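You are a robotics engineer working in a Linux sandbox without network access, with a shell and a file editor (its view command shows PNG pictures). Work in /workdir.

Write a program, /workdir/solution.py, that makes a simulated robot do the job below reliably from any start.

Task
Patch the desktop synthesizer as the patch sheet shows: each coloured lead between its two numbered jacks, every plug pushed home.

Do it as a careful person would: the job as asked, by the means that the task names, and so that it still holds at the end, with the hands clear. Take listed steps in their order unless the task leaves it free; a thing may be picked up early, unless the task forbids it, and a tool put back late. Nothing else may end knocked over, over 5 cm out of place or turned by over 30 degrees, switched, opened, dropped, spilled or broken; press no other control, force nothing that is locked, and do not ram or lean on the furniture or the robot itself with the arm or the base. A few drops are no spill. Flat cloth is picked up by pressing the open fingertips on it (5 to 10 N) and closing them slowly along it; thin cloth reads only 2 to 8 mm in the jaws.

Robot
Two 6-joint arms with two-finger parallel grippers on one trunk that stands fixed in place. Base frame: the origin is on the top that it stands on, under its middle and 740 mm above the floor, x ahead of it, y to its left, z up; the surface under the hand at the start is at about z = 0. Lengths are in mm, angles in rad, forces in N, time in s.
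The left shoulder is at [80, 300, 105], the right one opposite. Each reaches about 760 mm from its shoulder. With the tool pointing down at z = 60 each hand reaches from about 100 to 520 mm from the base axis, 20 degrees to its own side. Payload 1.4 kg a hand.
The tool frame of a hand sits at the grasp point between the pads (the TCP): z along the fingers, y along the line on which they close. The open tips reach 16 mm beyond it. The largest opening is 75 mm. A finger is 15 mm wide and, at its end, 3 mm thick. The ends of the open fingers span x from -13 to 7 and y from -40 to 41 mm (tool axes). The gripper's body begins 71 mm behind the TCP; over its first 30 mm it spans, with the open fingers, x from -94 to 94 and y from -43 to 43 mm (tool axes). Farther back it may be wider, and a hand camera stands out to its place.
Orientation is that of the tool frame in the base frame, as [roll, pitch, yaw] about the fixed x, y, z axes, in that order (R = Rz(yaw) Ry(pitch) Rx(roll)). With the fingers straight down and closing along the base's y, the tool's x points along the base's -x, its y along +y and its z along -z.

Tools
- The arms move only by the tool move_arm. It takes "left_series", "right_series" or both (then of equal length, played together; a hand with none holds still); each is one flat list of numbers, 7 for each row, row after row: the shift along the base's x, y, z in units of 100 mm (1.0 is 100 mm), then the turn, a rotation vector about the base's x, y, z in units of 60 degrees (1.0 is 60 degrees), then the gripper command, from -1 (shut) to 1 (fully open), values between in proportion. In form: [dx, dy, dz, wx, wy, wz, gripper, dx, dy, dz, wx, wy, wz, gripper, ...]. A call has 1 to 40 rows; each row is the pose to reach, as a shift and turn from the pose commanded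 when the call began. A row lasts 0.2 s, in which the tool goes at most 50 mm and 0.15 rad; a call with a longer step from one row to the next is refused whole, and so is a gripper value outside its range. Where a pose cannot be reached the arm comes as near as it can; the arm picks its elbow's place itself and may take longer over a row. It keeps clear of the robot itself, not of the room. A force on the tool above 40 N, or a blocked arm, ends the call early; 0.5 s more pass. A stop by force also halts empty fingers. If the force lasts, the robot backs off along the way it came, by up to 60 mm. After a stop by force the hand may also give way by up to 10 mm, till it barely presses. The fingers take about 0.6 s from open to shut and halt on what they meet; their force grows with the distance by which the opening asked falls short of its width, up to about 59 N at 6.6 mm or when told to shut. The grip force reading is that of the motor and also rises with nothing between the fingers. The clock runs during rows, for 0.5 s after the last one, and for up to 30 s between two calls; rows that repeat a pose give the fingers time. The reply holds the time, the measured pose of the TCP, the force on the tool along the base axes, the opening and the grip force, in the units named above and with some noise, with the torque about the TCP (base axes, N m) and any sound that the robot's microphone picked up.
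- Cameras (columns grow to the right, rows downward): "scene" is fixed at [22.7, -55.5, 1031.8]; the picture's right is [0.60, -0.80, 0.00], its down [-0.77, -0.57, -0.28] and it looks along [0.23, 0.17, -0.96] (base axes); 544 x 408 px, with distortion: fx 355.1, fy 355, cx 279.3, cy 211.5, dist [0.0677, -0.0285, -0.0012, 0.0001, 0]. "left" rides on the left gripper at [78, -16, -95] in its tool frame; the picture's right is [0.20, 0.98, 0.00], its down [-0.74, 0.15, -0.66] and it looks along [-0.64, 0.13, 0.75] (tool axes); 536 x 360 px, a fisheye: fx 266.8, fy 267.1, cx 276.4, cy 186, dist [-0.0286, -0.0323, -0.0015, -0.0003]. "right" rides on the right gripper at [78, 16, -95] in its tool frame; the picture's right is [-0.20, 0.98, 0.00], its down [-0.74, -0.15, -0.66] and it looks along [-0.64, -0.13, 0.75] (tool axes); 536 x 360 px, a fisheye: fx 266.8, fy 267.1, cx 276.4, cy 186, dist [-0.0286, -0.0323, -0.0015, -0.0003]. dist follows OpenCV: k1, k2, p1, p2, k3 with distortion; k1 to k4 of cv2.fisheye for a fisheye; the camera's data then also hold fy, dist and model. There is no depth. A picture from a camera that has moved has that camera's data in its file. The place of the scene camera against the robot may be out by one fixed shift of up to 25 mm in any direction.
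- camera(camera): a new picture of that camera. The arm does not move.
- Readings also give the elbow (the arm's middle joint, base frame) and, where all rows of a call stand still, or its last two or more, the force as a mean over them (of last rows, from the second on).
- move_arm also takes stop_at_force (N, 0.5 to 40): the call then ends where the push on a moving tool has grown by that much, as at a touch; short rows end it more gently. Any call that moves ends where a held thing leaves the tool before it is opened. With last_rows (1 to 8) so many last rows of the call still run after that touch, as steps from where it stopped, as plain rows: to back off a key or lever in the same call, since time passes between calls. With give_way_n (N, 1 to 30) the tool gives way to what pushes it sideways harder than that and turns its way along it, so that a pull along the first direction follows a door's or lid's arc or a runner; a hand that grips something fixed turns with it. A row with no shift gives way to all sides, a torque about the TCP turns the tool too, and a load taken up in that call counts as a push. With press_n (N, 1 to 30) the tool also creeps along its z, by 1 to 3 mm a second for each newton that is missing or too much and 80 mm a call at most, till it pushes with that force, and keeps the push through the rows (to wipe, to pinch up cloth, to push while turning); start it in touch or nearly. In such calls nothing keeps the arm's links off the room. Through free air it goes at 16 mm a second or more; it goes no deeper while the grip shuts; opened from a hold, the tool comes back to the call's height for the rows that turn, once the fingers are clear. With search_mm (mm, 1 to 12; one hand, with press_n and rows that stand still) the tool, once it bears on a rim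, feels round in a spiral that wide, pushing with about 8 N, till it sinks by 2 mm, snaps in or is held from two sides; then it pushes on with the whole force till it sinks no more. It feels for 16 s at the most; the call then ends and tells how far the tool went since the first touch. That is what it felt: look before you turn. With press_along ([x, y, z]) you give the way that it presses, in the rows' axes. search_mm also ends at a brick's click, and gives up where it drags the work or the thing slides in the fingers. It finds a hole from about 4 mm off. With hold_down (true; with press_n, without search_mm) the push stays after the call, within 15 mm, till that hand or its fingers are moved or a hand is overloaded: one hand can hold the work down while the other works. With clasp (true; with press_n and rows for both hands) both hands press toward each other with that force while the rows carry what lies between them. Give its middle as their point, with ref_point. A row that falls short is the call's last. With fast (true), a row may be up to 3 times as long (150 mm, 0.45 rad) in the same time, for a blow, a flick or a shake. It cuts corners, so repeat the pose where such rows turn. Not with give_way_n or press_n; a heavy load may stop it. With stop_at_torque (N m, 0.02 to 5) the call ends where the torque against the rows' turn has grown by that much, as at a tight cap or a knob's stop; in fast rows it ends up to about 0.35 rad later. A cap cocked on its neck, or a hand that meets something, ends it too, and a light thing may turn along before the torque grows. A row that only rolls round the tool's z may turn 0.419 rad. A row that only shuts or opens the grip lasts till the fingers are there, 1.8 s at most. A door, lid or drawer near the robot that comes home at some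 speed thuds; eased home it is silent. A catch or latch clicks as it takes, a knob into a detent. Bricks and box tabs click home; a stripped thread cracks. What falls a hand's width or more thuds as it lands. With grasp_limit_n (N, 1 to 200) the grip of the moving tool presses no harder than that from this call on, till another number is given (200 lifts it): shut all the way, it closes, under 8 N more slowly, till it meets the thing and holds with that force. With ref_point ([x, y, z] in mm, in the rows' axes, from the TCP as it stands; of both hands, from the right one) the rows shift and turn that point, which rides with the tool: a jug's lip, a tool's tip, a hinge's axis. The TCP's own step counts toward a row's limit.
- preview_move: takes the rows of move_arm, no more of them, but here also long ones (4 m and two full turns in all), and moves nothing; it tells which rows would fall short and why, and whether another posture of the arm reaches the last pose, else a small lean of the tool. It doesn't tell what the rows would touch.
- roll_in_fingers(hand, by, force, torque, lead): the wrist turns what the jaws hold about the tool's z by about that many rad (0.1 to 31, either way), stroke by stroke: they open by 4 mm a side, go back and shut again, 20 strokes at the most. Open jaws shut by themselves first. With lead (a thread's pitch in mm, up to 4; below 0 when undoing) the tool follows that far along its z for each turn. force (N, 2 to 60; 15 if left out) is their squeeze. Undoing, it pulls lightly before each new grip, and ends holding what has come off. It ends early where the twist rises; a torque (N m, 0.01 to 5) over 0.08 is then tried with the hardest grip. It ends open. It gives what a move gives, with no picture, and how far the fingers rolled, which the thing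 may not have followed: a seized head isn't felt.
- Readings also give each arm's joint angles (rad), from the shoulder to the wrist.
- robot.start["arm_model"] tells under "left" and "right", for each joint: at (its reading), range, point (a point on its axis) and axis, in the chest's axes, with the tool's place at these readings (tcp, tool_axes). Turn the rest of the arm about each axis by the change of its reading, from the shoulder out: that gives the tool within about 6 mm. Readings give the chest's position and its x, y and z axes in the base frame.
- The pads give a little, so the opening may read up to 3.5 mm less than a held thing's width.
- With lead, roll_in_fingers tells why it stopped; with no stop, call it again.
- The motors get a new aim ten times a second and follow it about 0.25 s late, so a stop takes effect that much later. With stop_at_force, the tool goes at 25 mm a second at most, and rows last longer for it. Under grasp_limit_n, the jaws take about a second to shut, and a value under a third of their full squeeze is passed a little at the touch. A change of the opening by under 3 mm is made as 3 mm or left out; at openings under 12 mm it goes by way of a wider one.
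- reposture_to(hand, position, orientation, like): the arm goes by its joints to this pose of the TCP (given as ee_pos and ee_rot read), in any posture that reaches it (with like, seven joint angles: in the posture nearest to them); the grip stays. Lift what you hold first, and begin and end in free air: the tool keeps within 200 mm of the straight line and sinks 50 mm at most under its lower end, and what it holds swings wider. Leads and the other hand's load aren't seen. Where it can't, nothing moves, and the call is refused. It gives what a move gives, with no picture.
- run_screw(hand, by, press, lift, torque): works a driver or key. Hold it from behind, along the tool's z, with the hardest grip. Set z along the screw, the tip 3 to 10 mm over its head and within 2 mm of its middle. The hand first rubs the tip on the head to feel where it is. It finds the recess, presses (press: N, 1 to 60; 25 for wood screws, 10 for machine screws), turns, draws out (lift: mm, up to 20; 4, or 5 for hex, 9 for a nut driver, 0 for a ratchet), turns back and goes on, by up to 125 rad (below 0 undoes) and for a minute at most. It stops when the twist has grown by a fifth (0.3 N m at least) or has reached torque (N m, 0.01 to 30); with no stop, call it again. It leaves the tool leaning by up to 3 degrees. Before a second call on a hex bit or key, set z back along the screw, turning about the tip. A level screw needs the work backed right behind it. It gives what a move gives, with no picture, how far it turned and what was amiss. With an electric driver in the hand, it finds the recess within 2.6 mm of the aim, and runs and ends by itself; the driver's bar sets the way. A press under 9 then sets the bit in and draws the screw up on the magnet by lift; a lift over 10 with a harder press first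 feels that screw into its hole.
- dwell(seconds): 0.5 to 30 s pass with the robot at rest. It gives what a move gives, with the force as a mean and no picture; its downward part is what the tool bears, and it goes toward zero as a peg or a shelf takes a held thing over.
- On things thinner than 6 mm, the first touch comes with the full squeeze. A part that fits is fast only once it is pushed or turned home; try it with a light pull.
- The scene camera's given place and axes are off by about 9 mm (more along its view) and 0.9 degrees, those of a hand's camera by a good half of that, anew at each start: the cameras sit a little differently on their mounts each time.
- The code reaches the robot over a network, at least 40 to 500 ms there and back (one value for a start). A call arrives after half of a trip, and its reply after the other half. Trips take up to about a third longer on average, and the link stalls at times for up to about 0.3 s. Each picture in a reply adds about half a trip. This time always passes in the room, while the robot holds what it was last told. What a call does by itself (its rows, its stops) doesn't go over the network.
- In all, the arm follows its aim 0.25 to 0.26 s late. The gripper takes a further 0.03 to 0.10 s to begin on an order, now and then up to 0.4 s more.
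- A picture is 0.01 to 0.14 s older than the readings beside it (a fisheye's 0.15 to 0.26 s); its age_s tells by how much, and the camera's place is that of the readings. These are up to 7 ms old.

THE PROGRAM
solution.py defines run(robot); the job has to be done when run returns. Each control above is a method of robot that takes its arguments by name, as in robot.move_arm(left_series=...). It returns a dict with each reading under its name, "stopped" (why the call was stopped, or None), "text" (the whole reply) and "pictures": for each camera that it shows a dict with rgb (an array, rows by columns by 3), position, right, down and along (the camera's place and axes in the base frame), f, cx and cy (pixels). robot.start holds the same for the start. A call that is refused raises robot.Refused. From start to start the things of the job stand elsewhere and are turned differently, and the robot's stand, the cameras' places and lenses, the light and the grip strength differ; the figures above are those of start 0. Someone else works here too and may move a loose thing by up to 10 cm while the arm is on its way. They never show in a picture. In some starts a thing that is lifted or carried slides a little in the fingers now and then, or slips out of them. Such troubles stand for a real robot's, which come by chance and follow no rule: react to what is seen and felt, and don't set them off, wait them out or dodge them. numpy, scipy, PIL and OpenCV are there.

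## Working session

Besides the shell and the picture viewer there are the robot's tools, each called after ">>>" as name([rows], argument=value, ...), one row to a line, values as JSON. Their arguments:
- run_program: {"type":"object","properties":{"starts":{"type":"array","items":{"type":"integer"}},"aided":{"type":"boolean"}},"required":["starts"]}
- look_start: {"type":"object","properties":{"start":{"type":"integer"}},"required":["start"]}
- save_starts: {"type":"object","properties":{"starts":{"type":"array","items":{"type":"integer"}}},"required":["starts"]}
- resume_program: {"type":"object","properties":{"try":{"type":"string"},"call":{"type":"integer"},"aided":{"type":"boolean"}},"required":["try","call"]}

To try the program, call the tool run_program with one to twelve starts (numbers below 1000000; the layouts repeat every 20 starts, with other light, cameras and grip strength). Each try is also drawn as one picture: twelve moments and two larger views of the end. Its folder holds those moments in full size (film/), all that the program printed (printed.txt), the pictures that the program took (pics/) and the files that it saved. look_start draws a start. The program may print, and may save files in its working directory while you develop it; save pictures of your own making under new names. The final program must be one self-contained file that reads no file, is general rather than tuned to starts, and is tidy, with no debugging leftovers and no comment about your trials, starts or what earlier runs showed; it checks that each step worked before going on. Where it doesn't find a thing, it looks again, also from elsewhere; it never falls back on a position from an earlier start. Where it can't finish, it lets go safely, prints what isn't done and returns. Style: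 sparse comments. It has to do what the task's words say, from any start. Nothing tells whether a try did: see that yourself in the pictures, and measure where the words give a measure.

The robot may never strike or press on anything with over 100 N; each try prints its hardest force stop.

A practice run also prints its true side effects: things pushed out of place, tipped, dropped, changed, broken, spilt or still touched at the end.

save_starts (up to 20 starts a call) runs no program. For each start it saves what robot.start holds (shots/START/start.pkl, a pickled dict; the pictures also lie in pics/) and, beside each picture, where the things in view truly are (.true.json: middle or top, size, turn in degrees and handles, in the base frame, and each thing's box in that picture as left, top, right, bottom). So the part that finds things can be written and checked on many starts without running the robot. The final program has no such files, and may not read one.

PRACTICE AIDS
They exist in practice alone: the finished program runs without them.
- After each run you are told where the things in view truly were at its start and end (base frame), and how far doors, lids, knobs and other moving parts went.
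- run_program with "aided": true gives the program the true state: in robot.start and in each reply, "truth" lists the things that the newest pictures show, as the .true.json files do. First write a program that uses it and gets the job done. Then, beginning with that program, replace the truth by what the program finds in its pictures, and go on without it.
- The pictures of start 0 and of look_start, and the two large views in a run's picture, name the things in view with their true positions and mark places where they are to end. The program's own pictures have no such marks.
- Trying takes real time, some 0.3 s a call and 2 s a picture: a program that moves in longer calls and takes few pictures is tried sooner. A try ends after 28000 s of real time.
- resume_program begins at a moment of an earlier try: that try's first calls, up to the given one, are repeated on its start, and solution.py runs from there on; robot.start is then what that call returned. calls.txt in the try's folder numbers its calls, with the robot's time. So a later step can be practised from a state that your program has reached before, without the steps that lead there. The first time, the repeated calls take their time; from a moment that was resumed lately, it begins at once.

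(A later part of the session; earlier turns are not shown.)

View /workdir/v/sc.png

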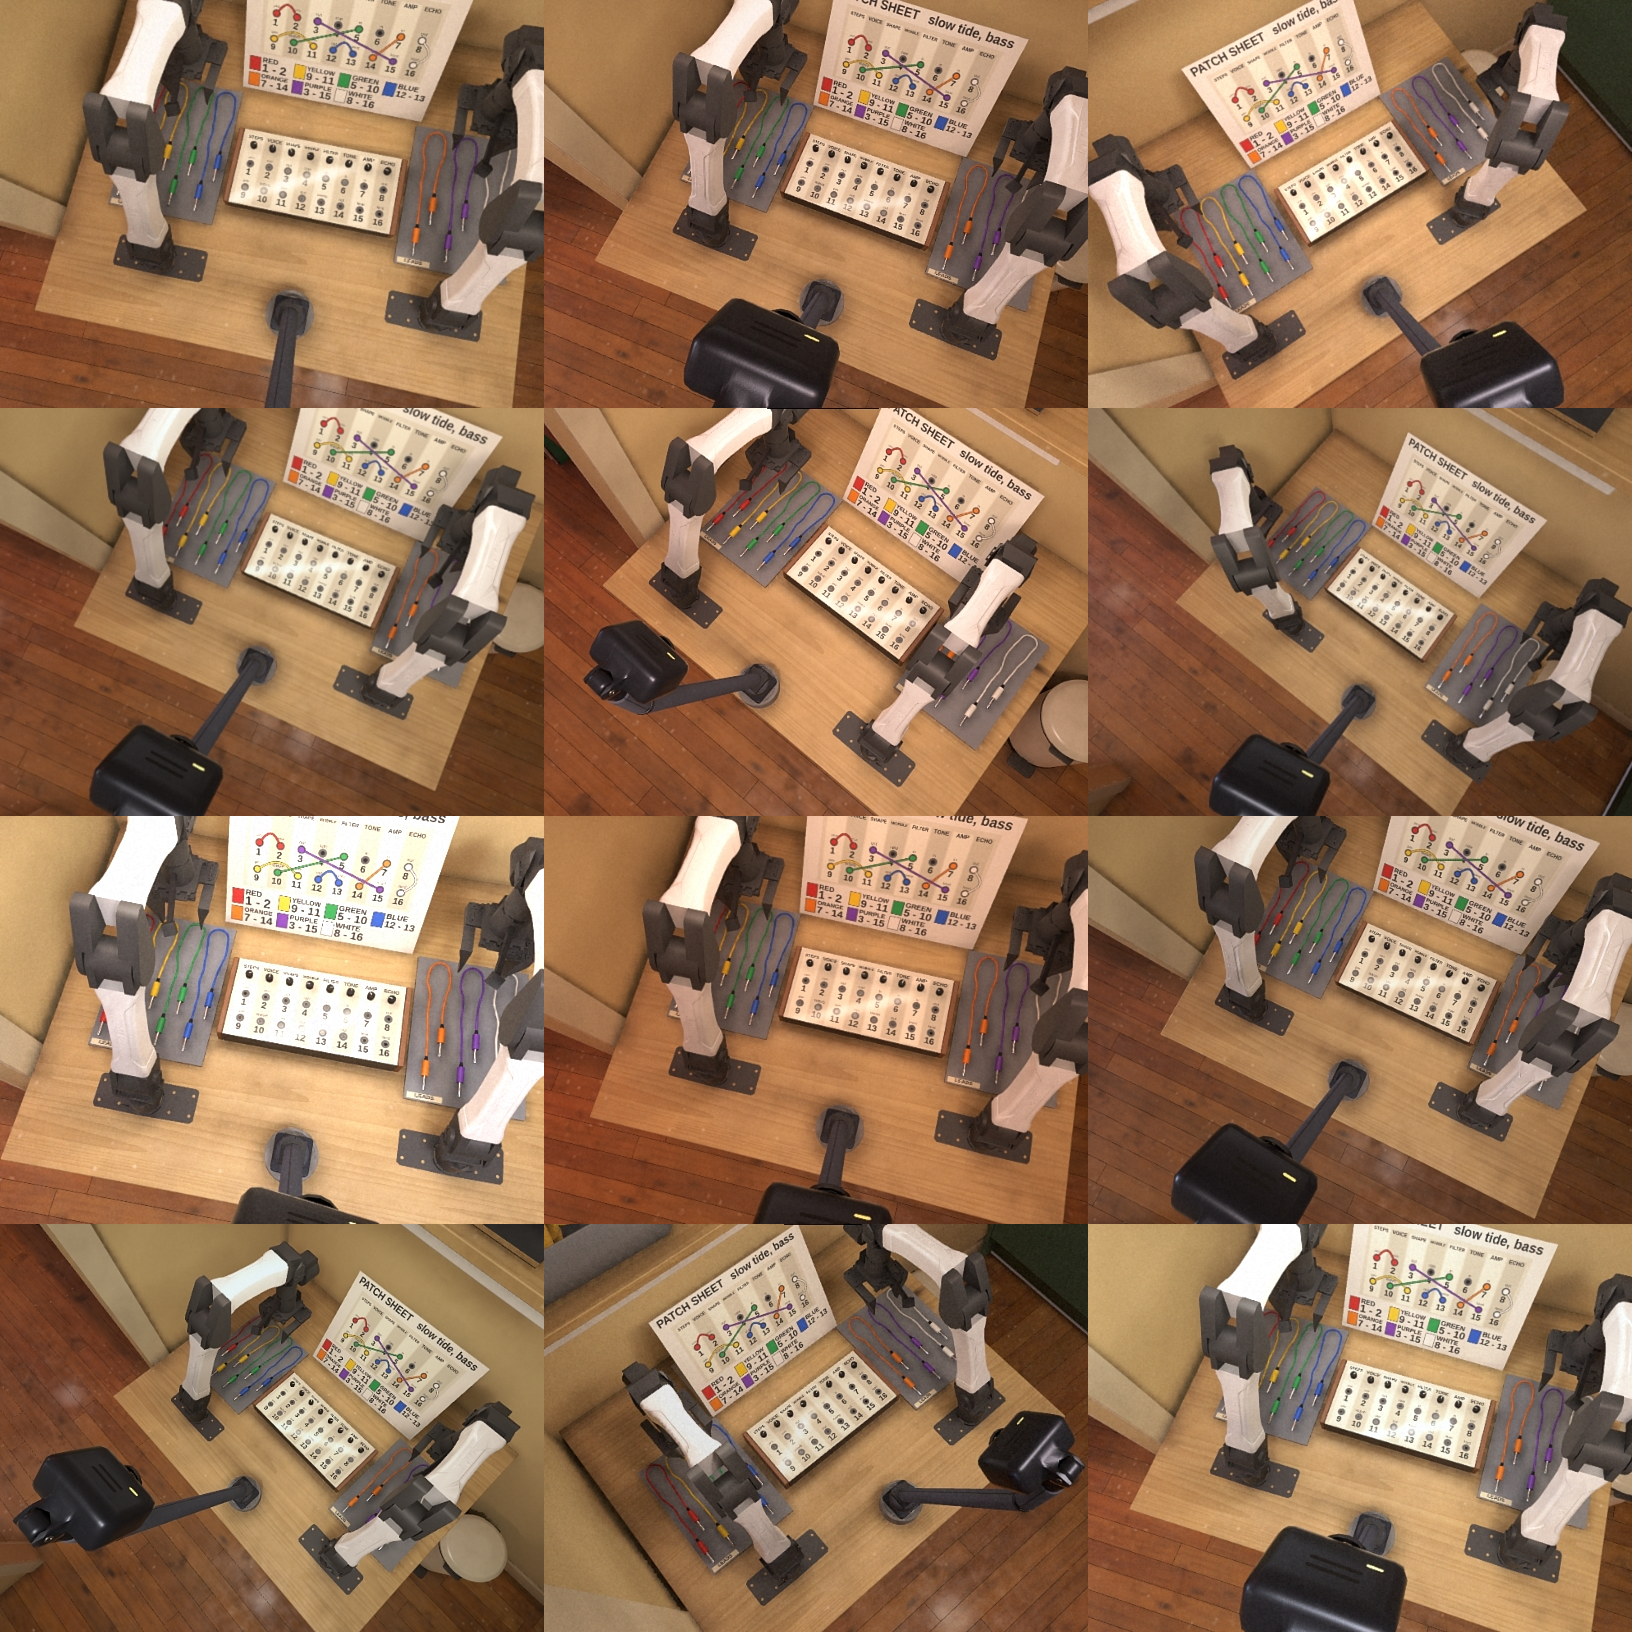

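View /workdir/v/h.png

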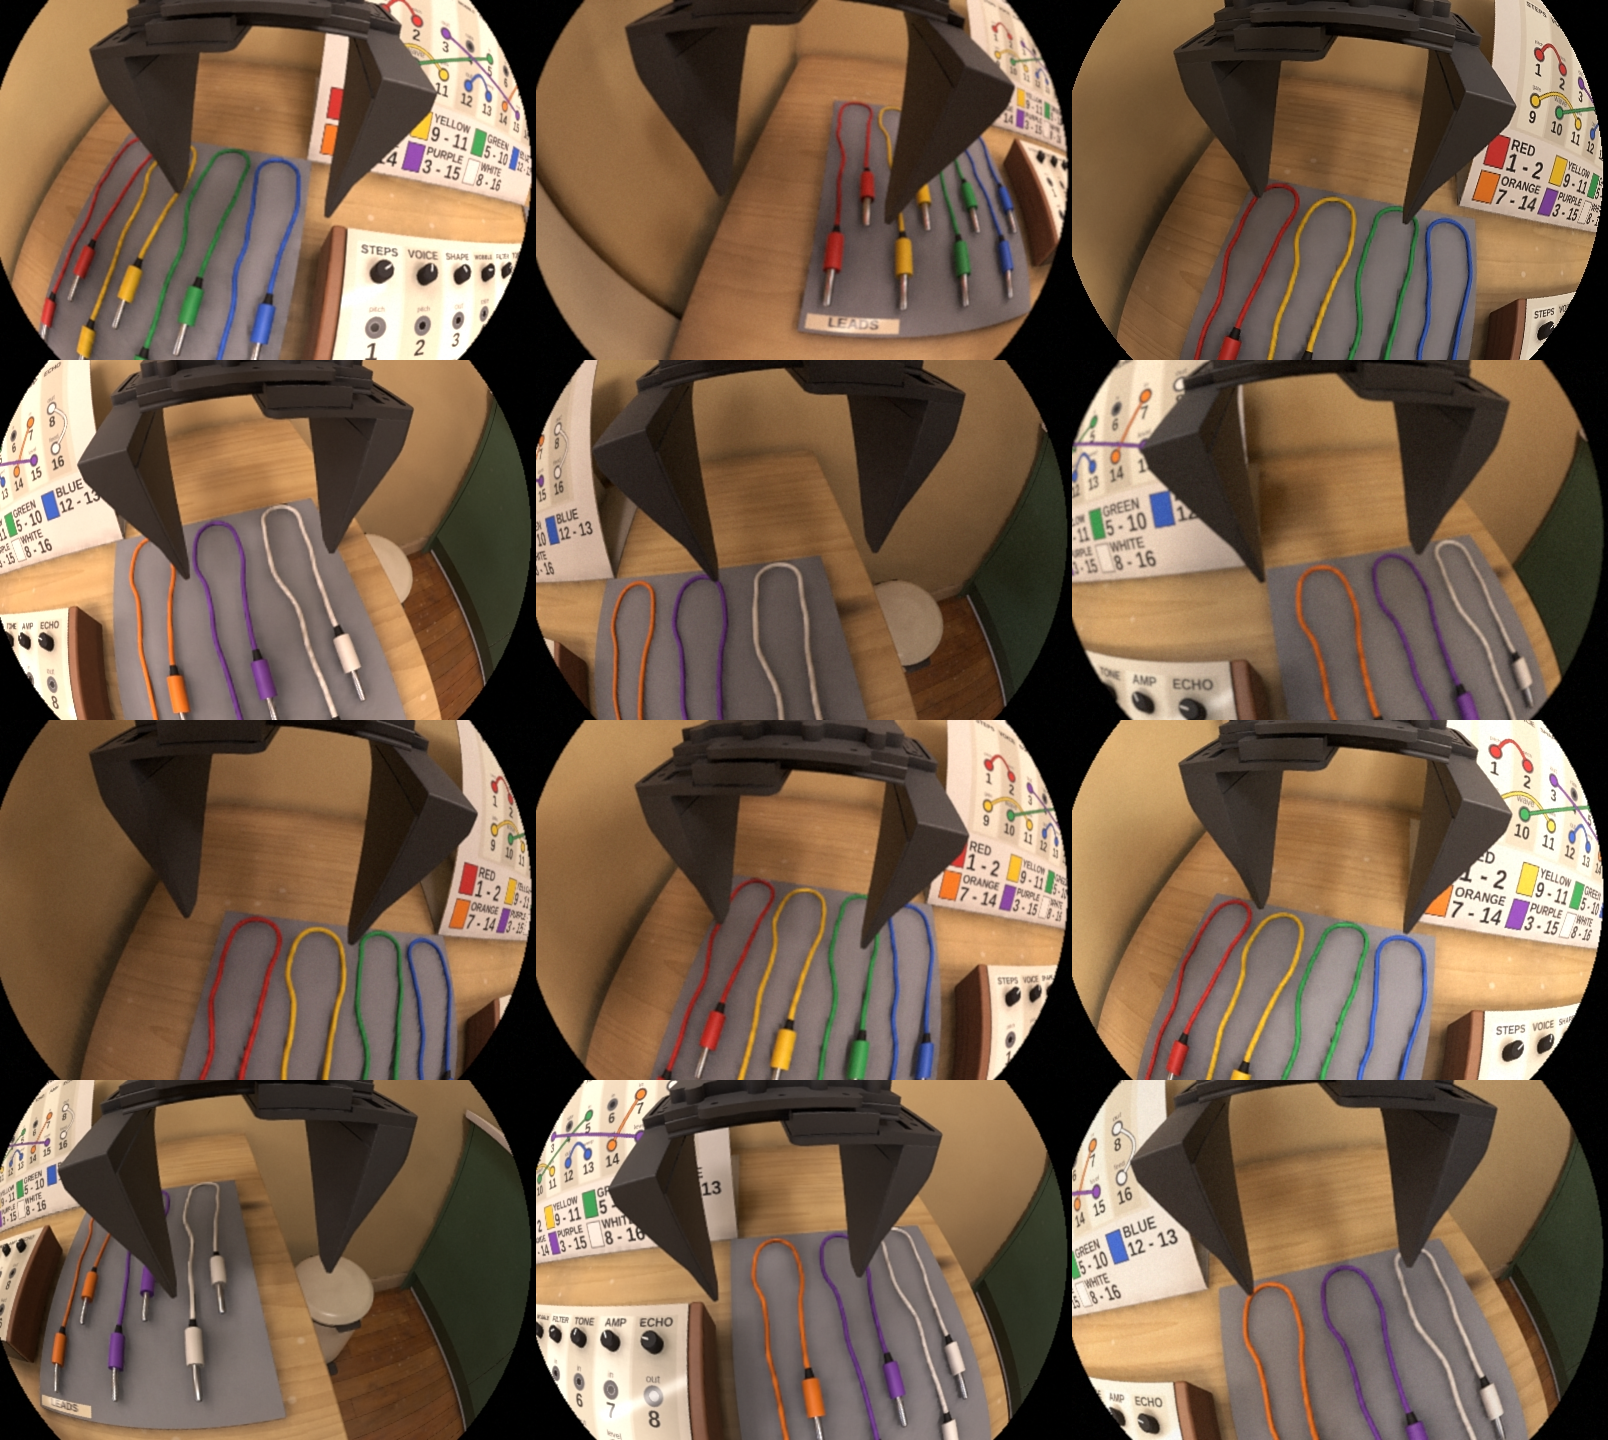

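```bash
cd /workdir; cat > kin.py <<'EOF'
import numpy as np, pickle
from scipy.spatial.transform import Rotation as Rot
IDX=[0,1,3,4,5,6]
def rv(v): return Rot.from_rotvec(v).as_matrix()
class Kin:
    def __init__(s,start,side):
        m=start['arm_model'][side]; c=np.array(start['chest position'])
        s.at=np.array(m['at'])[IDX]; s.rng=np.array(m['range'])[IDX]
        s.pt=np.array(m['point'])[IDX]+c; s.ax=np.array(m['axis'])[IDX]; s.ax/=np.linalg.norm(s.ax,axis=1)[:,None]
        s.tcp=np.array(m['tcp'])+c; s.R=Rot.from_matrix(np.array(m['tool_axes']).T).as_matrix()
    def fk(s,q,full=False):
        R=np.eye(3);t=np.zeros(3);P=[];A=[]
        for i in range(6):
            P.append(R@s.pt[i]+t);A.append(R@s.ax[i])
            r=rv(s.ax[i]*(q[i]-s.at[i])); t=t+R@(s.pt[i]-r@s.pt[i]); R=R@r
        if full: return R@s.tcp+t,R@s.R,np.array(P),np.array(A)
        return R@s.tcp+t,R@s.R
    def ik(s,p,R,q=None):
        q=s.at.copy() if q is None else q.copy()
        for _ in range(60):
            p0,R0,P,A=s.fk(q,True)
            e=np.r_[p-p0,200*Rot.from_matrix(R@R0.T).as_rotvec()]
            if np.linalg.norm(e)<.05: break
            J=np.vstack([np.cross(A,p0-P).T,200*A.T])
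            d=np.linalg.solve(J.T@J+50*np.eye(6),J.T@e)
            q=np.clip(q+d*min(1,.4/np.abs(d).max()),s.rng[:,0],s.rng[:,1])
        return q,np.linalg.norm(e)
DOWN=np.diag([-1.,1,-1])
def tool(yaw,tilt):
    return rv([0,0,yaw])@rv([0,-tilt,0])@DOWN
if __name__=='__main__':
    np.set_printoptions(precision=2,suppress=True)
    s=pickle.load(open('shots/0/start.pkl','rb')); k=Kin(s,'left')
    print(tool(0,.5))
    print('pick: max back tilt')
    for y in (125,175,225,300,400,475,525):
        row=[]
        for x in (200,215,260,290,340,400,450):
            best=None
            for t in range(0,80,2):
                q,e=k.ik(np.array([x,y,15.]),tool(0,-np.radians(t)))
                if e<1: best=t
            row.append(best)
        print(y,row)
    for yaw in (30,0,-30,-60,-90):
      print('insert yaw',yaw)
      for y in (250,200,100,0,-100,-150):
        row=[]
        for x in (230,280,340):
            ok=[t for t in range(0,80,5) if k.ik(np.array([x,y,80.]),tool(np.radians(yaw),np.radians(t)))[1]<1]
            row.append((min(ok),max(ok)) if ok else None)
        print(y,row)
EOF
python3 kin.py
```

```text
[[-0.88  0.    0.48]
 [ 0.    1.    0.  ]
 [-0.48  0.   -0.88]]
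pick: max back tilt
125 [56, 52, 44, 38, 28, 18, 8]
175 [58, 56, 46, 40, 30, 20, 12]
225 [60, 58, 46, 40, 32, 22, 12]
300 [62, 58, 48, 42, 32, 22, 14]
400 [60, 56, 46, 40, 32, 20, 12]
475 [56, 52, 44, 38, 28, 18, 8]
525 [52, 50, 40, 34, 24, 14, 4]
insert yaw 30
250 [(0, 70), (0, 75), (0, 75)]
200 [(0, 65), (0, 75), (0, 75)]
100 [(0, 55), (0, 70), (0, 75)]
0 [(0, 50), (0, 60), (0, 70)]
-100 [(0, 25), (0, 25), None]
-150 [None, None, None]
insert yaw 0
250 [(0, 75), (0, 70), (0, 75)]
200 [(0, 75), (0, 75), (0, 75)]
100 [(0, 75), (0, 75), (0, 75)]
0 [(0, 75), (0, 75), (0, 75)]
-100 [(0, 75), (5, 75), (15, 75)]
-150 [(15, 75), (20, 75), (30, 75)]
insert yaw -30
250 [(0, 70), (0, 75), (0, 75)]
200 [(0, 65), (0, 70), (0, 75)]
100 [(0, 75), (0, 75), (0, 75)]
0 [(0, 75), (0, 75), (0, 75)]
-100 [(0, 75), (5, 75), (15, 75)]
-150 [(10, 75), (15, 75), (25, 75)]
insert yaw -60
250 [(0, 70), (0, 75), (0, 75)]
200 [(0, 75), (0, 75), (0, 75)]
100 [(0, 75), (0, 75), (0, 75)]
0 [(0, 75), (0, 75), (0, 75)]
-100 [(5, 75), (5, 75), (15, 75)]
-150 [(10, 75), (15, 75), (20, 75)]
insert yaw -90
250 [(0, 50), (0, 55), (0, 60)]
200 [(0, 65), (0, 65), (0, 70)]
100 [(0, 75), (0, 75), (0, 75)]
0 [(0, 75), (0, 75), (0, 75)]
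-100 [(5, 75), (5, 75), (15, 75)]
-150 [(10, 75), (15, 75), (25, 75)]
```

```bash
cd /workdir; cat > solution.py <<'EOF'
import numpy as np, pickle, os, sys, time
from scipy.spatial.transform import Rotation as Rot
DOWN=np.diag([-1.,1,-1])
def rv(v): return Rot.from_rotvec(v).as_matrix()
def tool(yaw,tilt): return rv([0,0,np.radians(yaw)])@rv([0,-np.radians(tilt),0])@DOWN
LOG=[]
def run(robot):
    print(os.getcwd(),os.listdir('.'),os.path.exists('/workdir/kin.py'),os.cpu_count())
    st=dict(robot.start); LOG.append(('start',robot.start))
    print(st.get('truth'))
    def pose(s): return np.array(st[s+'_ee_pos']),Rot.from_euler('xyz',st[s+'_ee_rot']).as_matrix()
    def go(s,p,R,g=1,tag=''):
        p0,R0=pose(s); d=np.array(p)-p0; w=Rot.from_matrix(R@R0.T).as_rotvec()
        n=int(max(np.linalg.norm(d)/35,np.linalg.norm(w)/.12,1))+1
        rows=[]
        for i in list(range(1,n+1))+[n,n]: rows+= [*(d*i/n/100),*(w*i/n/np.radians(60)),g]
        t=time.time()
        r=robot.move_arm(**{s+'_series':[float(v) for v in rows]}); st.update(r)
        print(tag,time.time()-t,list(r.get('pictures',{})),r['text'])
        t=time.time()
        r=robot.camera(camera=s); LOG.append((tag,r)); print(time.time()-t,list(r))
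    go('left',[330,200,220],tool(0,0),tag='a')
    go('left',[340,60,200],tool(-20,-10),tag='b')
    go('left',[330,100,130],tool(-20,20),tag='c')
    go('left',[330,100,110],tool(-20,45),-.6,tag='d')
    r=robot.camera(camera='scene'); LOG.append(('s',r))
    go('right',[330,-80,110],tool(80,20),1,tag='e')
    go('right',[330,-200,200],tool(0,0),-1,tag='f')
    go('left',[420,60,230],tool(0,10),1,tag='g')
    go('left',[265,301,90],tool(0,-35),0,tag='h')
    r=robot.camera(camera='scene'); LOG.append(('s',r))
    pickle.dump(LOG,open('log.pkl','wb'))
EOF
```

```text
(no output)
```

>>> run_program(starts=[0], aided=true)

```text
start 0: the program ran to its end; ended at 17 s after 18 calls; force stops 0; side effects: none; picture: runs/002_start0/film.png
truly, at the start (base frame, mm): red patch lead middle [424.0, 465.0, 11.0]; red patch plug middle [260.0, 475.0, 15.0], turned 90.0 degrees; red patch plug middle [335.0, 449.0, 15.0], turned 90.0 degrees; yellow patch lead middle [424.0, 407.0, 11.0]; yellow patch plug middle [260.0, 417.0, 15.0], turned 90.0 degrees; yellow patch plug middle [335.0, 391.0, 15.0], turned 90.0 degrees; green patch lead middle [424.0, 349.0, 11.0]; green patch plug middle [260.0, 359.0, 15.0], turned 90.0 degrees; green patch plug middle [335.0, 333.0, 15.0], turned 90.0 degrees; blue patch lead middle [424.0, 291.0, 11.0]; blue patch plug middle [260.0, 301.0, 15.0], turned 90.0 degrees; blue patch plug middle [335.0, 275.0, 15.0], turned 90.0 degrees; orange patch lead middle [424.0, -195.0, 11.0]; orange patch plug middle [260.0, -185.0, 15.0], turned 90.0 degrees; orange patch plug middle [335.0, -211.0, 15.0], turned 90.0 degrees; purple patch lead middle [424.0, -265.0, 11.0]
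truly, at the end (base frame, mm): red patch lead middle [424.0, 465.0, 11.0]; red patch plug middle [260.0, 475.0, 15.0], turned 90.0 degrees; red patch plug middle [335.0, 449.0, 15.0], turned 90.0 degrees; yellow patch lead middle [424.0, 407.0, 11.0]; yellow patch plug middle [260.0, 417.0, 15.0], turned 90.0 degrees; yellow patch plug middle [335.0, 391.0, 15.0], turned 90.0 degrees; green patch lead middle [424.0, 349.0, 11.0]; green patch plug middle [260.0, 359.0, 15.0], turned 90.0 degrees; green patch plug middle [335.0, 333.0, 15.0], turned 90.0 degrees; blue patch lead middle [424.0, 291.0, 11.0]; blue patch plug middle [260.0, 301.0, 15.0], turned 90.0 degrees; blue patch plug middle [335.0, 275.0, 15.0], turned 90.0 degrees; orange patch lead middle [424.0, -195.0, 11.0]; orange patch plug middle [260.0, -185.0, 15.0], turned 90.0 degrees; orange patch plug middle [335.0, -211.0, 15.0], turned 90.0 degrees; purple patch lead middle [424.0, -265.0, 11.0]
5
right_joint angles: [0.389, 0.216, 0.0, 1.33, 1.524, 1.538, 0.147]
right_elbow: [131.0, -271.1, 362.9]
right hand out of reach, approached as far as the arm can: row 11 (row 11: joint 4 at its end (1 is at the shoulder); short by 13.0 mm and 0.105 rad)
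right joints allow a turn about the tool's z of: [1.92, -2.269]
chest position: [0.1, 0.0, 105.2]
chest axes: [[1.0, 0.0, 0.0], [0.0, 1.0, 0.0], [0.0, 0.0, 1.0]]
1.6957194805145264 ['stopped', 'text', 'taken', 'truth', 'pictures']
g 2.0577447414398193 [] t: 14.9
left_ee_pos: [398.0, 69.3, 208.0]
left_ee_rot: [-3.128, 0.328, 3.061]
left_contact_force: [-7.9, 4.5, -6.5]
left_wrist_torque: [0.01, -0.1, 0.02]
left_grip_width: 74.9
left_gripper_force: 0.1
left_joint angles: [0.609, 0.529, 0.0, 0.798, 1.522, 1.723, 0.504]
left_elbow: [186.0, 212.0, 333.0]
left hand out of reach, approached as far as the arm can: row 5 (row 5: joint 4 at its end (1 is at the shoulder); short by 7.0 mm and 0.035 rad)
right_ee_pos: [327.3, -177.4, 186.9]
right_ee_rot: [3.097, 0.066, -2.899]
right_contact_force: [-4.0, -1.0, -2.8]
right_wrist_torque: [0.01, -0.01, 0.03]
right_grip_width: 0.0
right_gripper_force: 40.3
right_joint angles: [0.389, 0.216, 0.0, 1.328, 1.524, 1.538, 0.147]
right_elbow: [131.0, -271.1, 362.9]
left joints allow a turn about the tool's z of: [0.175, -1.571]
chest position: [0.1, 0.0, 105.2]
chest axes: [[1.0, 0.0, 0.0], [0.0, 1.0, 0.0], [0.0, 0.0, 1.0]]
1.4104559421539307 ['stopped', 'text', 'taken', 'truth', 'pictures']
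h 1.468130350112915 [] t: 16.3
left_ee_pos: [369.6, 126.4, 168.7]
left_ee_rot: [-3.133, 0.077, 3.093]
left_contact_force: [2.1, -2.3, 0.5]
left_wrist_torque: [0.04, -0.06, 0.05]
left_grip_width: 37.8
left_gripper_force: 0.1
left_joint angles: [0.471, 0.449, 0.0, 1.087, 1.532, 1.593, 0.421]
left_elbow: [180.1, 238.9, 342.9]
left hand out of reach, approached as far as the arm can: row 3 (row 3: joint 4 at its end (1 is at the shoulder); short by 21.0 mm and 0.07 rad)
right_ee_pos: [327.4, -177.4, 186.9]
right_ee_rot: [3.097, 0.066, -2.899]
right_contact_force: [-3.4, -0.4, -3.3]
right_wrist_torque: [0.03, 0.03, 0.02]
right_grip_width: 0.0
right_gripper_force: 40.8
right_joint angles: [0.389, 0.216, 0.0, 1.328, 1.524, 1.538, 0.147]
right_elbow: [131.0, -271.1, 362.9]
left joints allow a turn about the tool's z of: [2.618, -1.571]
chest position: [0.1, 0.0, 105.2]
chest axes: [[1.0, 0.0, 0.0], [0.0, 1.0, 0.0], [0.0, 0.0, 1.0]]
1.242659568786621 ['stopped', 'text', 'taken', 'truth', 'pictures']
```

```bash
cd /workdir; ls -R runs | head -80; cat runs/002_start0/calls.txt | cut -c1-200; head -c 300 runs/002_start0/printed.txt; grep -E "^[a-h] |left_ee|left_contact|reach|left_joint" runs/002_start0/printed.txt | cut -c1-250
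```

```text
runs:
002_start0

runs/002_start0:
calls.txt
film
film.png
log.pkl
pics
printed.txt
solution.py

runs/002_start0/film:
00_0s.png
01_0s.png
02_6s.png
03_6s.png
04_7s.png
05_7s.png
06_13s.png
07_13s.png
08_17s.png
09_17s.png
10_17s.png
11_17s.png

runs/002_start0/pics:
000_left.json
000_left.png
000_right.json
000_right.png
000_scene.json
000_scene.png
002_left.json
002_left.png
004_left.json
004_left.png
006_left.json
006_left.png
009_left.json
009_left.png
010_scene.json
010_scene.png
012_right.json
012_right.png
015_right.json
015_right.png
017_left.json
017_left.png
019_left.json
019_left.png
020_scene.json
020_scene.png
1 1.2 s move_arm
2 1.3 s camera
3 2.2 s move_arm
4 2.3 s camera
5 4.3 s move_arm
6 4.5 s camera
7 6.3 s move_arm
8 6.4 s camera
9 6.6 s camera
10 10.1 s move_arm
11 10.2 s camera
12 13.0 s move_arm
13 13.1 s camera
14 14.9 s move_arm
15 15.0 s camera
16 16.3 s move_arm
17 16.4 s camera
18 16.6 s camera
/workdir/runs/002_start0 ['.link', 'solution.py', 'printed.txt', 'pics'] True 2
[{'name': 'red patch lead', 'centre': [424.0, 465.0, 11.0], 'corners': [[294.0, 475.0, 15.0], [512.0, 446.0, 10.0], [512.0, 472.0, 10.0], [294.0, 475.0, 15.0]], 'top_z': 15.0}, {'name': 'red patch plug', 'centre': [260.0a 1.610935926437378 [] t: 1.2
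left_ee_pos: [369.6, 256.5, 157.4]
left_ee_rot: [-3.135, -0.023, 3.14]
left_contact_force: [-0.4, 0.5, -0.7]
left_joint angles: [0.117, 0.36, 0.0, 1.272, 1.529, 1.56, 0.115]
left hand out of reach, approached as far as the arm can: row 3 (row 3: joint 4 at its end (1 is at the shoulder); short by 30.0 mm and 0.0 rad)
b 1.1759357452392578 [] t: 2.2
left_ee_pos: [368.0, 245.9, 158.6]
left_ee_rot: [-3.133, -0.017, 3.121]
left_contact_force: [4.6, 0.0, 1.2]
left_joint angles: [0.15, 0.356, 0.0, 1.272, 1.529, 1.56, 0.129]
left hand out of reach, approached as far as the arm can: row 1 (row 1: joint 4 at its end (1 is at the shoulder); short by 21.0 mm and 0.052 rad)
c 2.3547277450561523 [] t: 4.3
left_ee_pos: [328.9, 98.4, 133.5]
left_ee_rot: [3.138, 0.351, 2.789]
left_contact_force: [2.1, -0.9, 0.9]
left_joint angles: [0.658, 0.094, 0.0, 1.691, 1.023, 1.677, 0.288]
d 1.4100160598754883 [] t: 6.3
left_ee_pos: [330.5, 98.2, 111.8]
left_ee_rot: [-3.131, 0.782, 2.81]
left_contact_force: [3.1, -2.0, 2.9]
left_joint angles: [0.737, -0.236, 0.0, 2.232, 0.401, 1.841, 0.293]
e 2.999260187149048 [] t: 10.1
left_ee_pos: [330.3, 98.2, 111.5]
left_ee_rot: [-3.131, 0.782, 2.808]
left_contact_force: [3.2, -2.5, 1.0]
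left_joint angles: [0.737, -0.236, 0.0, 2.232, 0.401, 1.841, 0.293]
f 3.6035397052764893 [] t: 13.0
left_ee_pos: [330.1, 98.3, 111.4]
left_ee_rot: [-3.131, 0.782, 2.808]
left_contact_force: [3.1, -1.9, 1.9]
left_joint angles: [0.737, -0.236, 0.0, 2.234, 0.401, 1.841, 0.293]
right hand out of reach, approached as far as the arm can: row 11 (row 11: joint 4 at its end (1 is at the shoulder); short by 13.0 mm and 0.105 rad)
g 2.0577447414398193 [] t: 14.9
left_ee_pos: [398.0, 69.3, 208.0]
left_ee_rot: [-3.128, 0.328, 3.061]
left_contact_force: [-7.9, 4.5, -6.5]
left_joint angles: [0.609, 0.529, 0.0, 0.798, 1.522, 1.723, 0.504]
left hand out of reach, approached as far as the arm can: row 5 (row 5: joint 4 at its end (1 is at the shoulder); short by 7.0 mm and 0.035 rad)
h 1.468130350112915 [] t: 16.3
left_ee_pos: [369.6, 126.4, 168.7]
left_ee_rot: [-3.133, 0.077, 3.093]
left_contact_force: [2.1, -2.3, 0.5]
left_joint angles: [0.471, 0.449, 0.0, 1.087, 1.532, 1.593, 0.421]
left hand out of reach, approached as far as the arm can: row 3 (row 3: joint 4 at its end (1 is at the shoulder); short by 21.0 mm and 0.07 rad)
```

View /workdir/runs/002_start0/film.png

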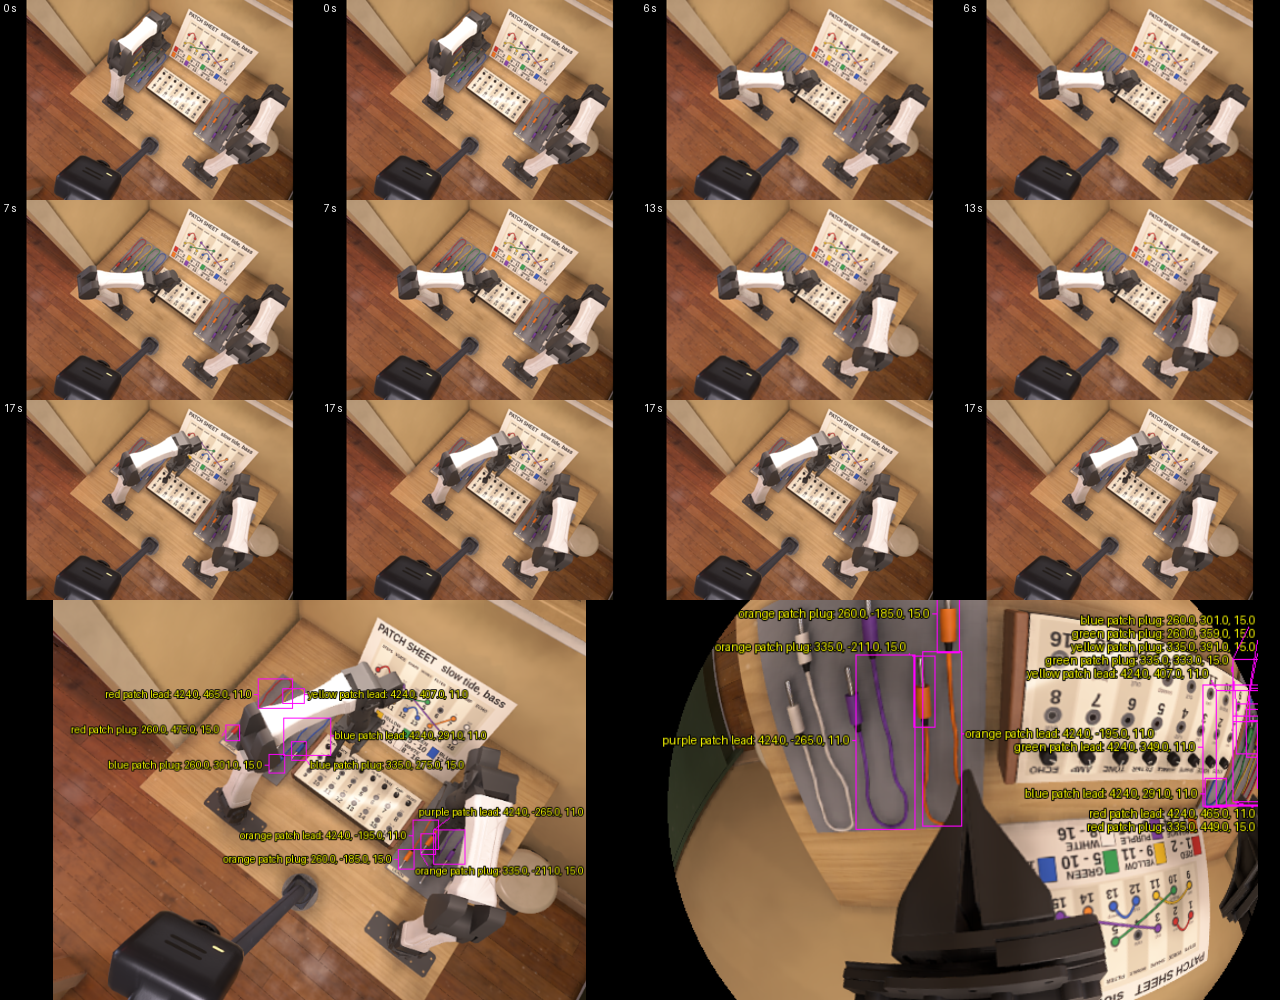

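```bash
cd /workdir; cat > mont.py <<'EOF'
import cv2,sys,numpy as np,os
def mont(ims,cols,out,scale=1,labels=None):
    ims=[cv2.resize(i,None,fx=scale,fy=scale,interpolation=cv2.INTER_CUBIC if scale>1 else cv2.INTER_AREA) if scale!=1 else i.copy() for i in ims]
    H=max(i.shape[0] for i in ims);W=max(i.shape[1] for i in ims)
    ims=[cv2.copyMakeBorder(i,0,H-i.shape[0],0,W-i.shape[1],0) for i in ims]
    if labels:
        for i,l in zip(ims,labels): cv2.putText(i,str(l),(3,14),0,.5,(0,255,255),1)
    while len(ims)%cols: ims.append(np.zeros_like(ims[0]))
    cv2.imwrite(out,np.vstack([np.hstack(ims[k:k+cols]) for k in range(0,len(ims),cols)]))
if __name__=='__main__':
    cols=int(sys.argv[1]);sc=float(sys.argv[2]);fs=sys.argv[3:]
    ims=[cv2.imread(f) for f in fs]
    ims=[i if ('scene' in f or 'film' in f) else np.ascontiguousarray(i[::-1,::-1]) for i,f in zip(ims,fs)]
    mont(ims,cols,'v/m.png',sc,[os.path.basename(f) for f in fs])
EOF
cd runs/002_start0/pics; cd /workdir; P=runs/002_start0/pics; python3 mont.py 2 1.6 $P/006_left.png $P/009_left.png $P/012_right.png $P/017_left.png
```

```text
(no output)
```

View /workdir/v/m.png

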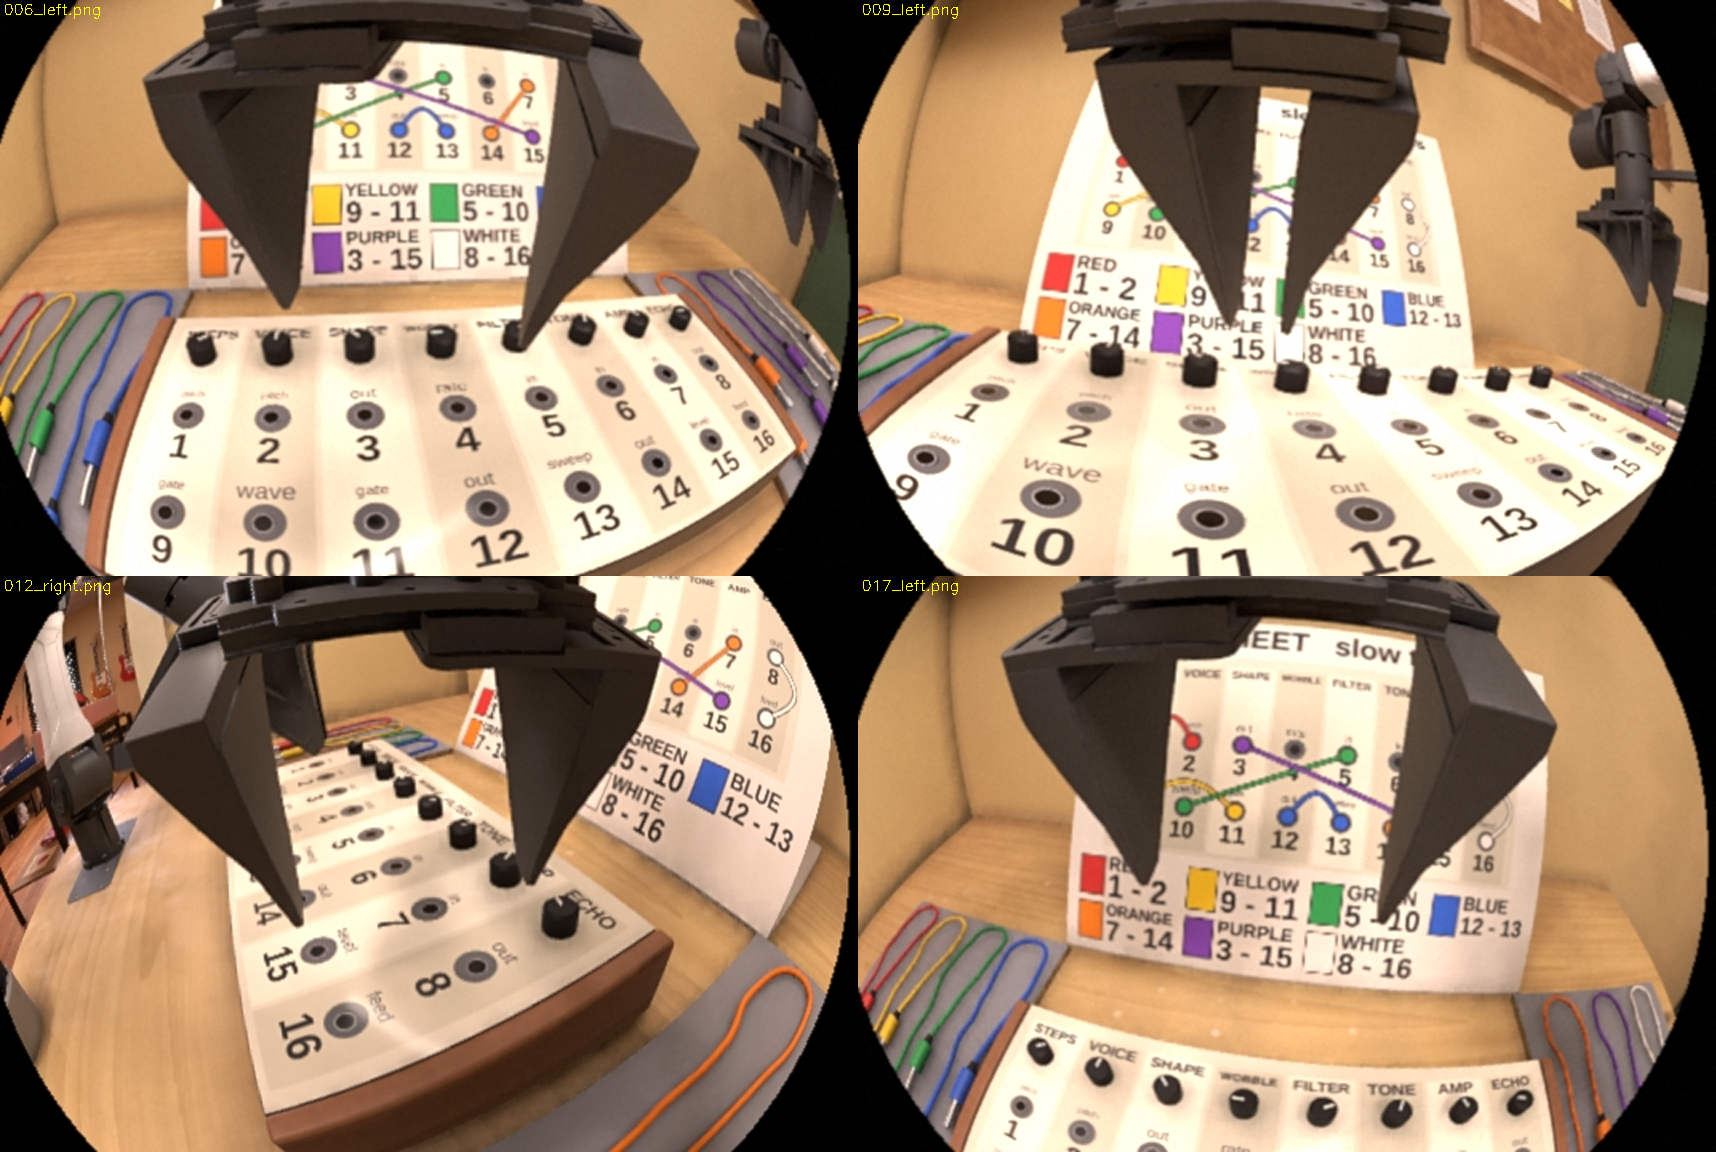

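```bash
cd /workdir; cat > lib.py <<'EOF'
import numpy as np, cv2, pickle, time
from scipy.spatial.transform import Rotation as Rot
np.set_printoptions(precision=2,suppress=True,linewidth=160)
IDX=[0,1,3,4,5,6]
DOWN=np.diag([-1.,1,-1])
def rv(v): return Rot.from_rotvec(v).as_matrix()
def lg(R): return Rot.from_matrix(R).as_rotvec()
def tool(yaw,tilt): return rv([0,0,np.radians(yaw)])@rv([0,-np.radians(tilt),0])@DOWN
from kin import Kin
class Cam:
    def __init__(s,pic):
        s.rgb=pic['rgb']; s.p=np.array(pic['position'],float)
        s.R=Rot.from_matrix(np.array([pic['right'],pic['down'],pic['along']]).T).as_matrix()
        s.f=np.array([pic['f'],pic['fy']]); s.c=np.array([pic['cx'],pic['cy']]); s.d=np.array(pic['dist'],float)
        s.fish=pic['model']=='fisheye'
    def pix(s,X):
        X=np.asarray(X,float)
        if s.fish:
            r=np.hypot(X[...,0],X[...,1])+1e-9; t=np.minimum(np.arctan2(r,X[...,2]),1.35); t2=t*t
            k=t*(1+t2*(s.d[0]+t2*(s.d[1]+t2*(s.d[2]+t2*s.d[3]))))/r
            return X[...,:2]*k[...,None]*s.f+s.c
        x=X[...,0]/X[...,2];y=X[...,1]/X[...,2];r2=x*x+y*y;k1,k2,p1,p2,k3=s.d
        k=1+r2*(k1+r2*(k2+r2*k3))
        return np.stack([x*k+2*p1*x*y+p2*(r2+2*x*x),y*k+p1*(r2+2*y*y)+2*p2*x*y],-1)*s.f+s.c
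    def proj(s,P): return s.pix((np.asarray(P,float)-s.p)@s.R)
    def rays(s,uv):
        uv=np.asarray(uv,float); K=np.array([[s.f[0],0,s.c[0]],[0,s.f[1],s.c[1]],[0,0,1]])
        u=(cv2.fisheye.undistortPoints if s.fish else cv2.undistortPoints)(uv.reshape(-1,1,2),K,s.d).reshape(-1,2)
        u=np.c_[u,np.ones(len(u))]; return (u/np.linalg.norm(u,axis=1)[:,None]).reshape(uv.shape[:-1]+(3,))
    def hit(s,uv,z):
        r=s.rays(uv)@s.R.T; return s.p+r*((z-s.p[2])/r[...,2])[...,None]
    def top(s,x0,x1,y0,y1,z,res=1.):
        X,Y=np.meshgrid(np.arange(x1,x0,-res),np.arange(y1,y0,-res),indexing='ij')
        uv=s.proj(np.stack([X,Y,np.full_like(X,z)],-1).astype(float)).astype(np.float32)
        return cv2.remap(s.rgb,uv[...,0],uv[...,1],cv2.INTER_CUBIC)
LOG=[]
class Arm:
    def __init__(s,robot,side,st):
        s.robot=robot;s.side=side;s.st=st; s.k=Kin(robot.start if 'arm_model' in robot.start else pickle.load(open('/workdir/shots/0/start.pkl','rb')),side)
        s.cp,s.cR=s.pose(); s.g=s.st[side+'_grip_width']/37.5-1
    def pose(s): return np.array(s.st[s.side+'_ee_pos']),Rot.from_euler('xyz',s.st[s.side+'_ee_rot']).as_matrix()
    def q(s): return np.array(s.st[s.side+'_joint angles'])[IDX]
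    def play(s,poses,g=None,tag='',**kw):
        if g is not None: s.g=g
        rows=[]
        for p,R in poses: rows+=[*((p-s.cp)/100),*(lg(R@s.cR.T)/np.radians(60)),float(np.clip(s.g,-1,1))]
        r=s.robot.move_arm(**{s.side+'_series':[float(v) for v in rows]},**kw); s.st.update(r)
        s.cp,s.cR=poses[-1]
        p,R=s.pose()
        extra=[l for l in r['text'].split('\n') if not any(l.startswith(k) for k in ('t:','left_','right_','chest','left joints','right joints'))]
        print(tag,s.side,'t',r['t'],'p',p,'err',p-s.cp,np.degrees(lg(R@s.cR.T)),'F',r[s.side+'_contact_force'],'w',r[s.side+'_grip_width'],r[s.side+'_gripper_force'],r['stopped'],extra)
        if r['stopped'] or 'out of reach' in r['text'] or 'press_n' in kw: s.cp,s.cR=p,R
        LOG.append((tag,'move',{k:v for k,v in r.items() if k!='pictures'}))
        return r
    def line(s,p,R=None,g=None,step=30,hold=1,**kw):
        R=s.cR if R is None else R
        d=np.array(p,float)-s.cp; w=lg(R@s.cR.T); n=int(max(np.linalg.norm(d)/step,np.linalg.norm(w)/.12))+1
        return s.play([(s.cp+d*i/n,rv(w*i/n)@s.cR) for i in list(range(1,n+1))+[n]*hold],g,**kw)
    def go(s,p,R,g=None,**kw):
        q0,_=s.k.ik(s.cp,s.cR,s.q()); q1,e=s.k.ik(np.array(p,float),R,q0)
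        if e>1: print('UNREACHABLE',p,e)
        n=2
        while True:
            P=[s.k.fk(q0+(q1-q0)*i/n) for i in range(n+1)]
            if all(np.linalg.norm(a[0]-b[0])<40 and np.linalg.norm(lg(a[1]@b[1].T))<.13 for a,b in zip(P,P[1:])): break
            n+=1
        return s.play(P[1:]+[P[-1]],g,**kw)
    def look(s,tag=''):
        r=s.robot.camera(camera=s.side); LOG.append((tag,'pic',{**{k:v for k,v in s.st.items() if k not in('pictures','arm_model')},'side':s.side,'pic':r['pictures'][s.side],'truth':r.get('truth')})); return Cam(r['pictures'][s.side])
def scene(robot,tag=''):
    r=robot.camera(camera='scene'); LOG.append((tag,'pic',{'side':'scene','pic':r['pictures']['scene'],'truth':r.get('truth')}))
def save(): pickle.dump(LOG,open('log.pkl','wb'))
def pics(run): return [(t,d) for t,k,d in pickle.load(open(f'/workdir/runs/{run}/log.pkl','rb')) if k=='pic']
EOF
cat > solution.py <<'EOF'
import sys; sys.path.insert(0,'/workdir')
from lib import *
def run(robot):
    st=dict(robot.start); L=Arm(robot,'left',st); R=Arm(robot,'right',st)
    try:
        for i,(p,y,t) in enumerate([([330,200,150],-10,10),([330,100,150],-20,10),([310,50,150],-30,10),([300,50,140],0,15),([300,50,110],0,30),([320,150,110],0,45),([320,50,110],0,45),([320,-30,110],0,45),([320,50,110],-45,45),([320,50,110],25,45),([330,100,110],-70,25),([330,100,110],-20,45)]):
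            L.go(p,tool(y,t),-.6,tag=f'c{i}'); L.look(f'c{i}')
        for ax in range(3):
            for d in (1,1,1,1,2,2,-1,-1,-1,-1,-2,-2):
                L.line(L.cp+np.eye(3)[ax]*d,hold=0,tag=f's{ax} {d}')
        L.look('after')
        L.go([300,120,110],tool(0,0),-.6,tag='show')
        R.go([300,-80,130],tool(90,45),1,tag='see'); R.look('see0')
        L.go([300,120,110],tool(0,45),-.6,tag='show'); R.look('see1')
        R.go([330,-250,130],tool(0,10),1)
        for i,(p,y,t) in enumerate([([280,301,110],0,0),([280,301,80],0,-20),([265,301,60],0,-35),([265,301,45],0,-40)]):
            L.go(p,tool(y,t),-.1,tag=f'p{i}'); L.look(f'p{i}')
        R.go([300,60,130],tool(90,55),1,tag='see'); R.look('see2')
    finally: save()
EOF
```

```text
(no output)
```

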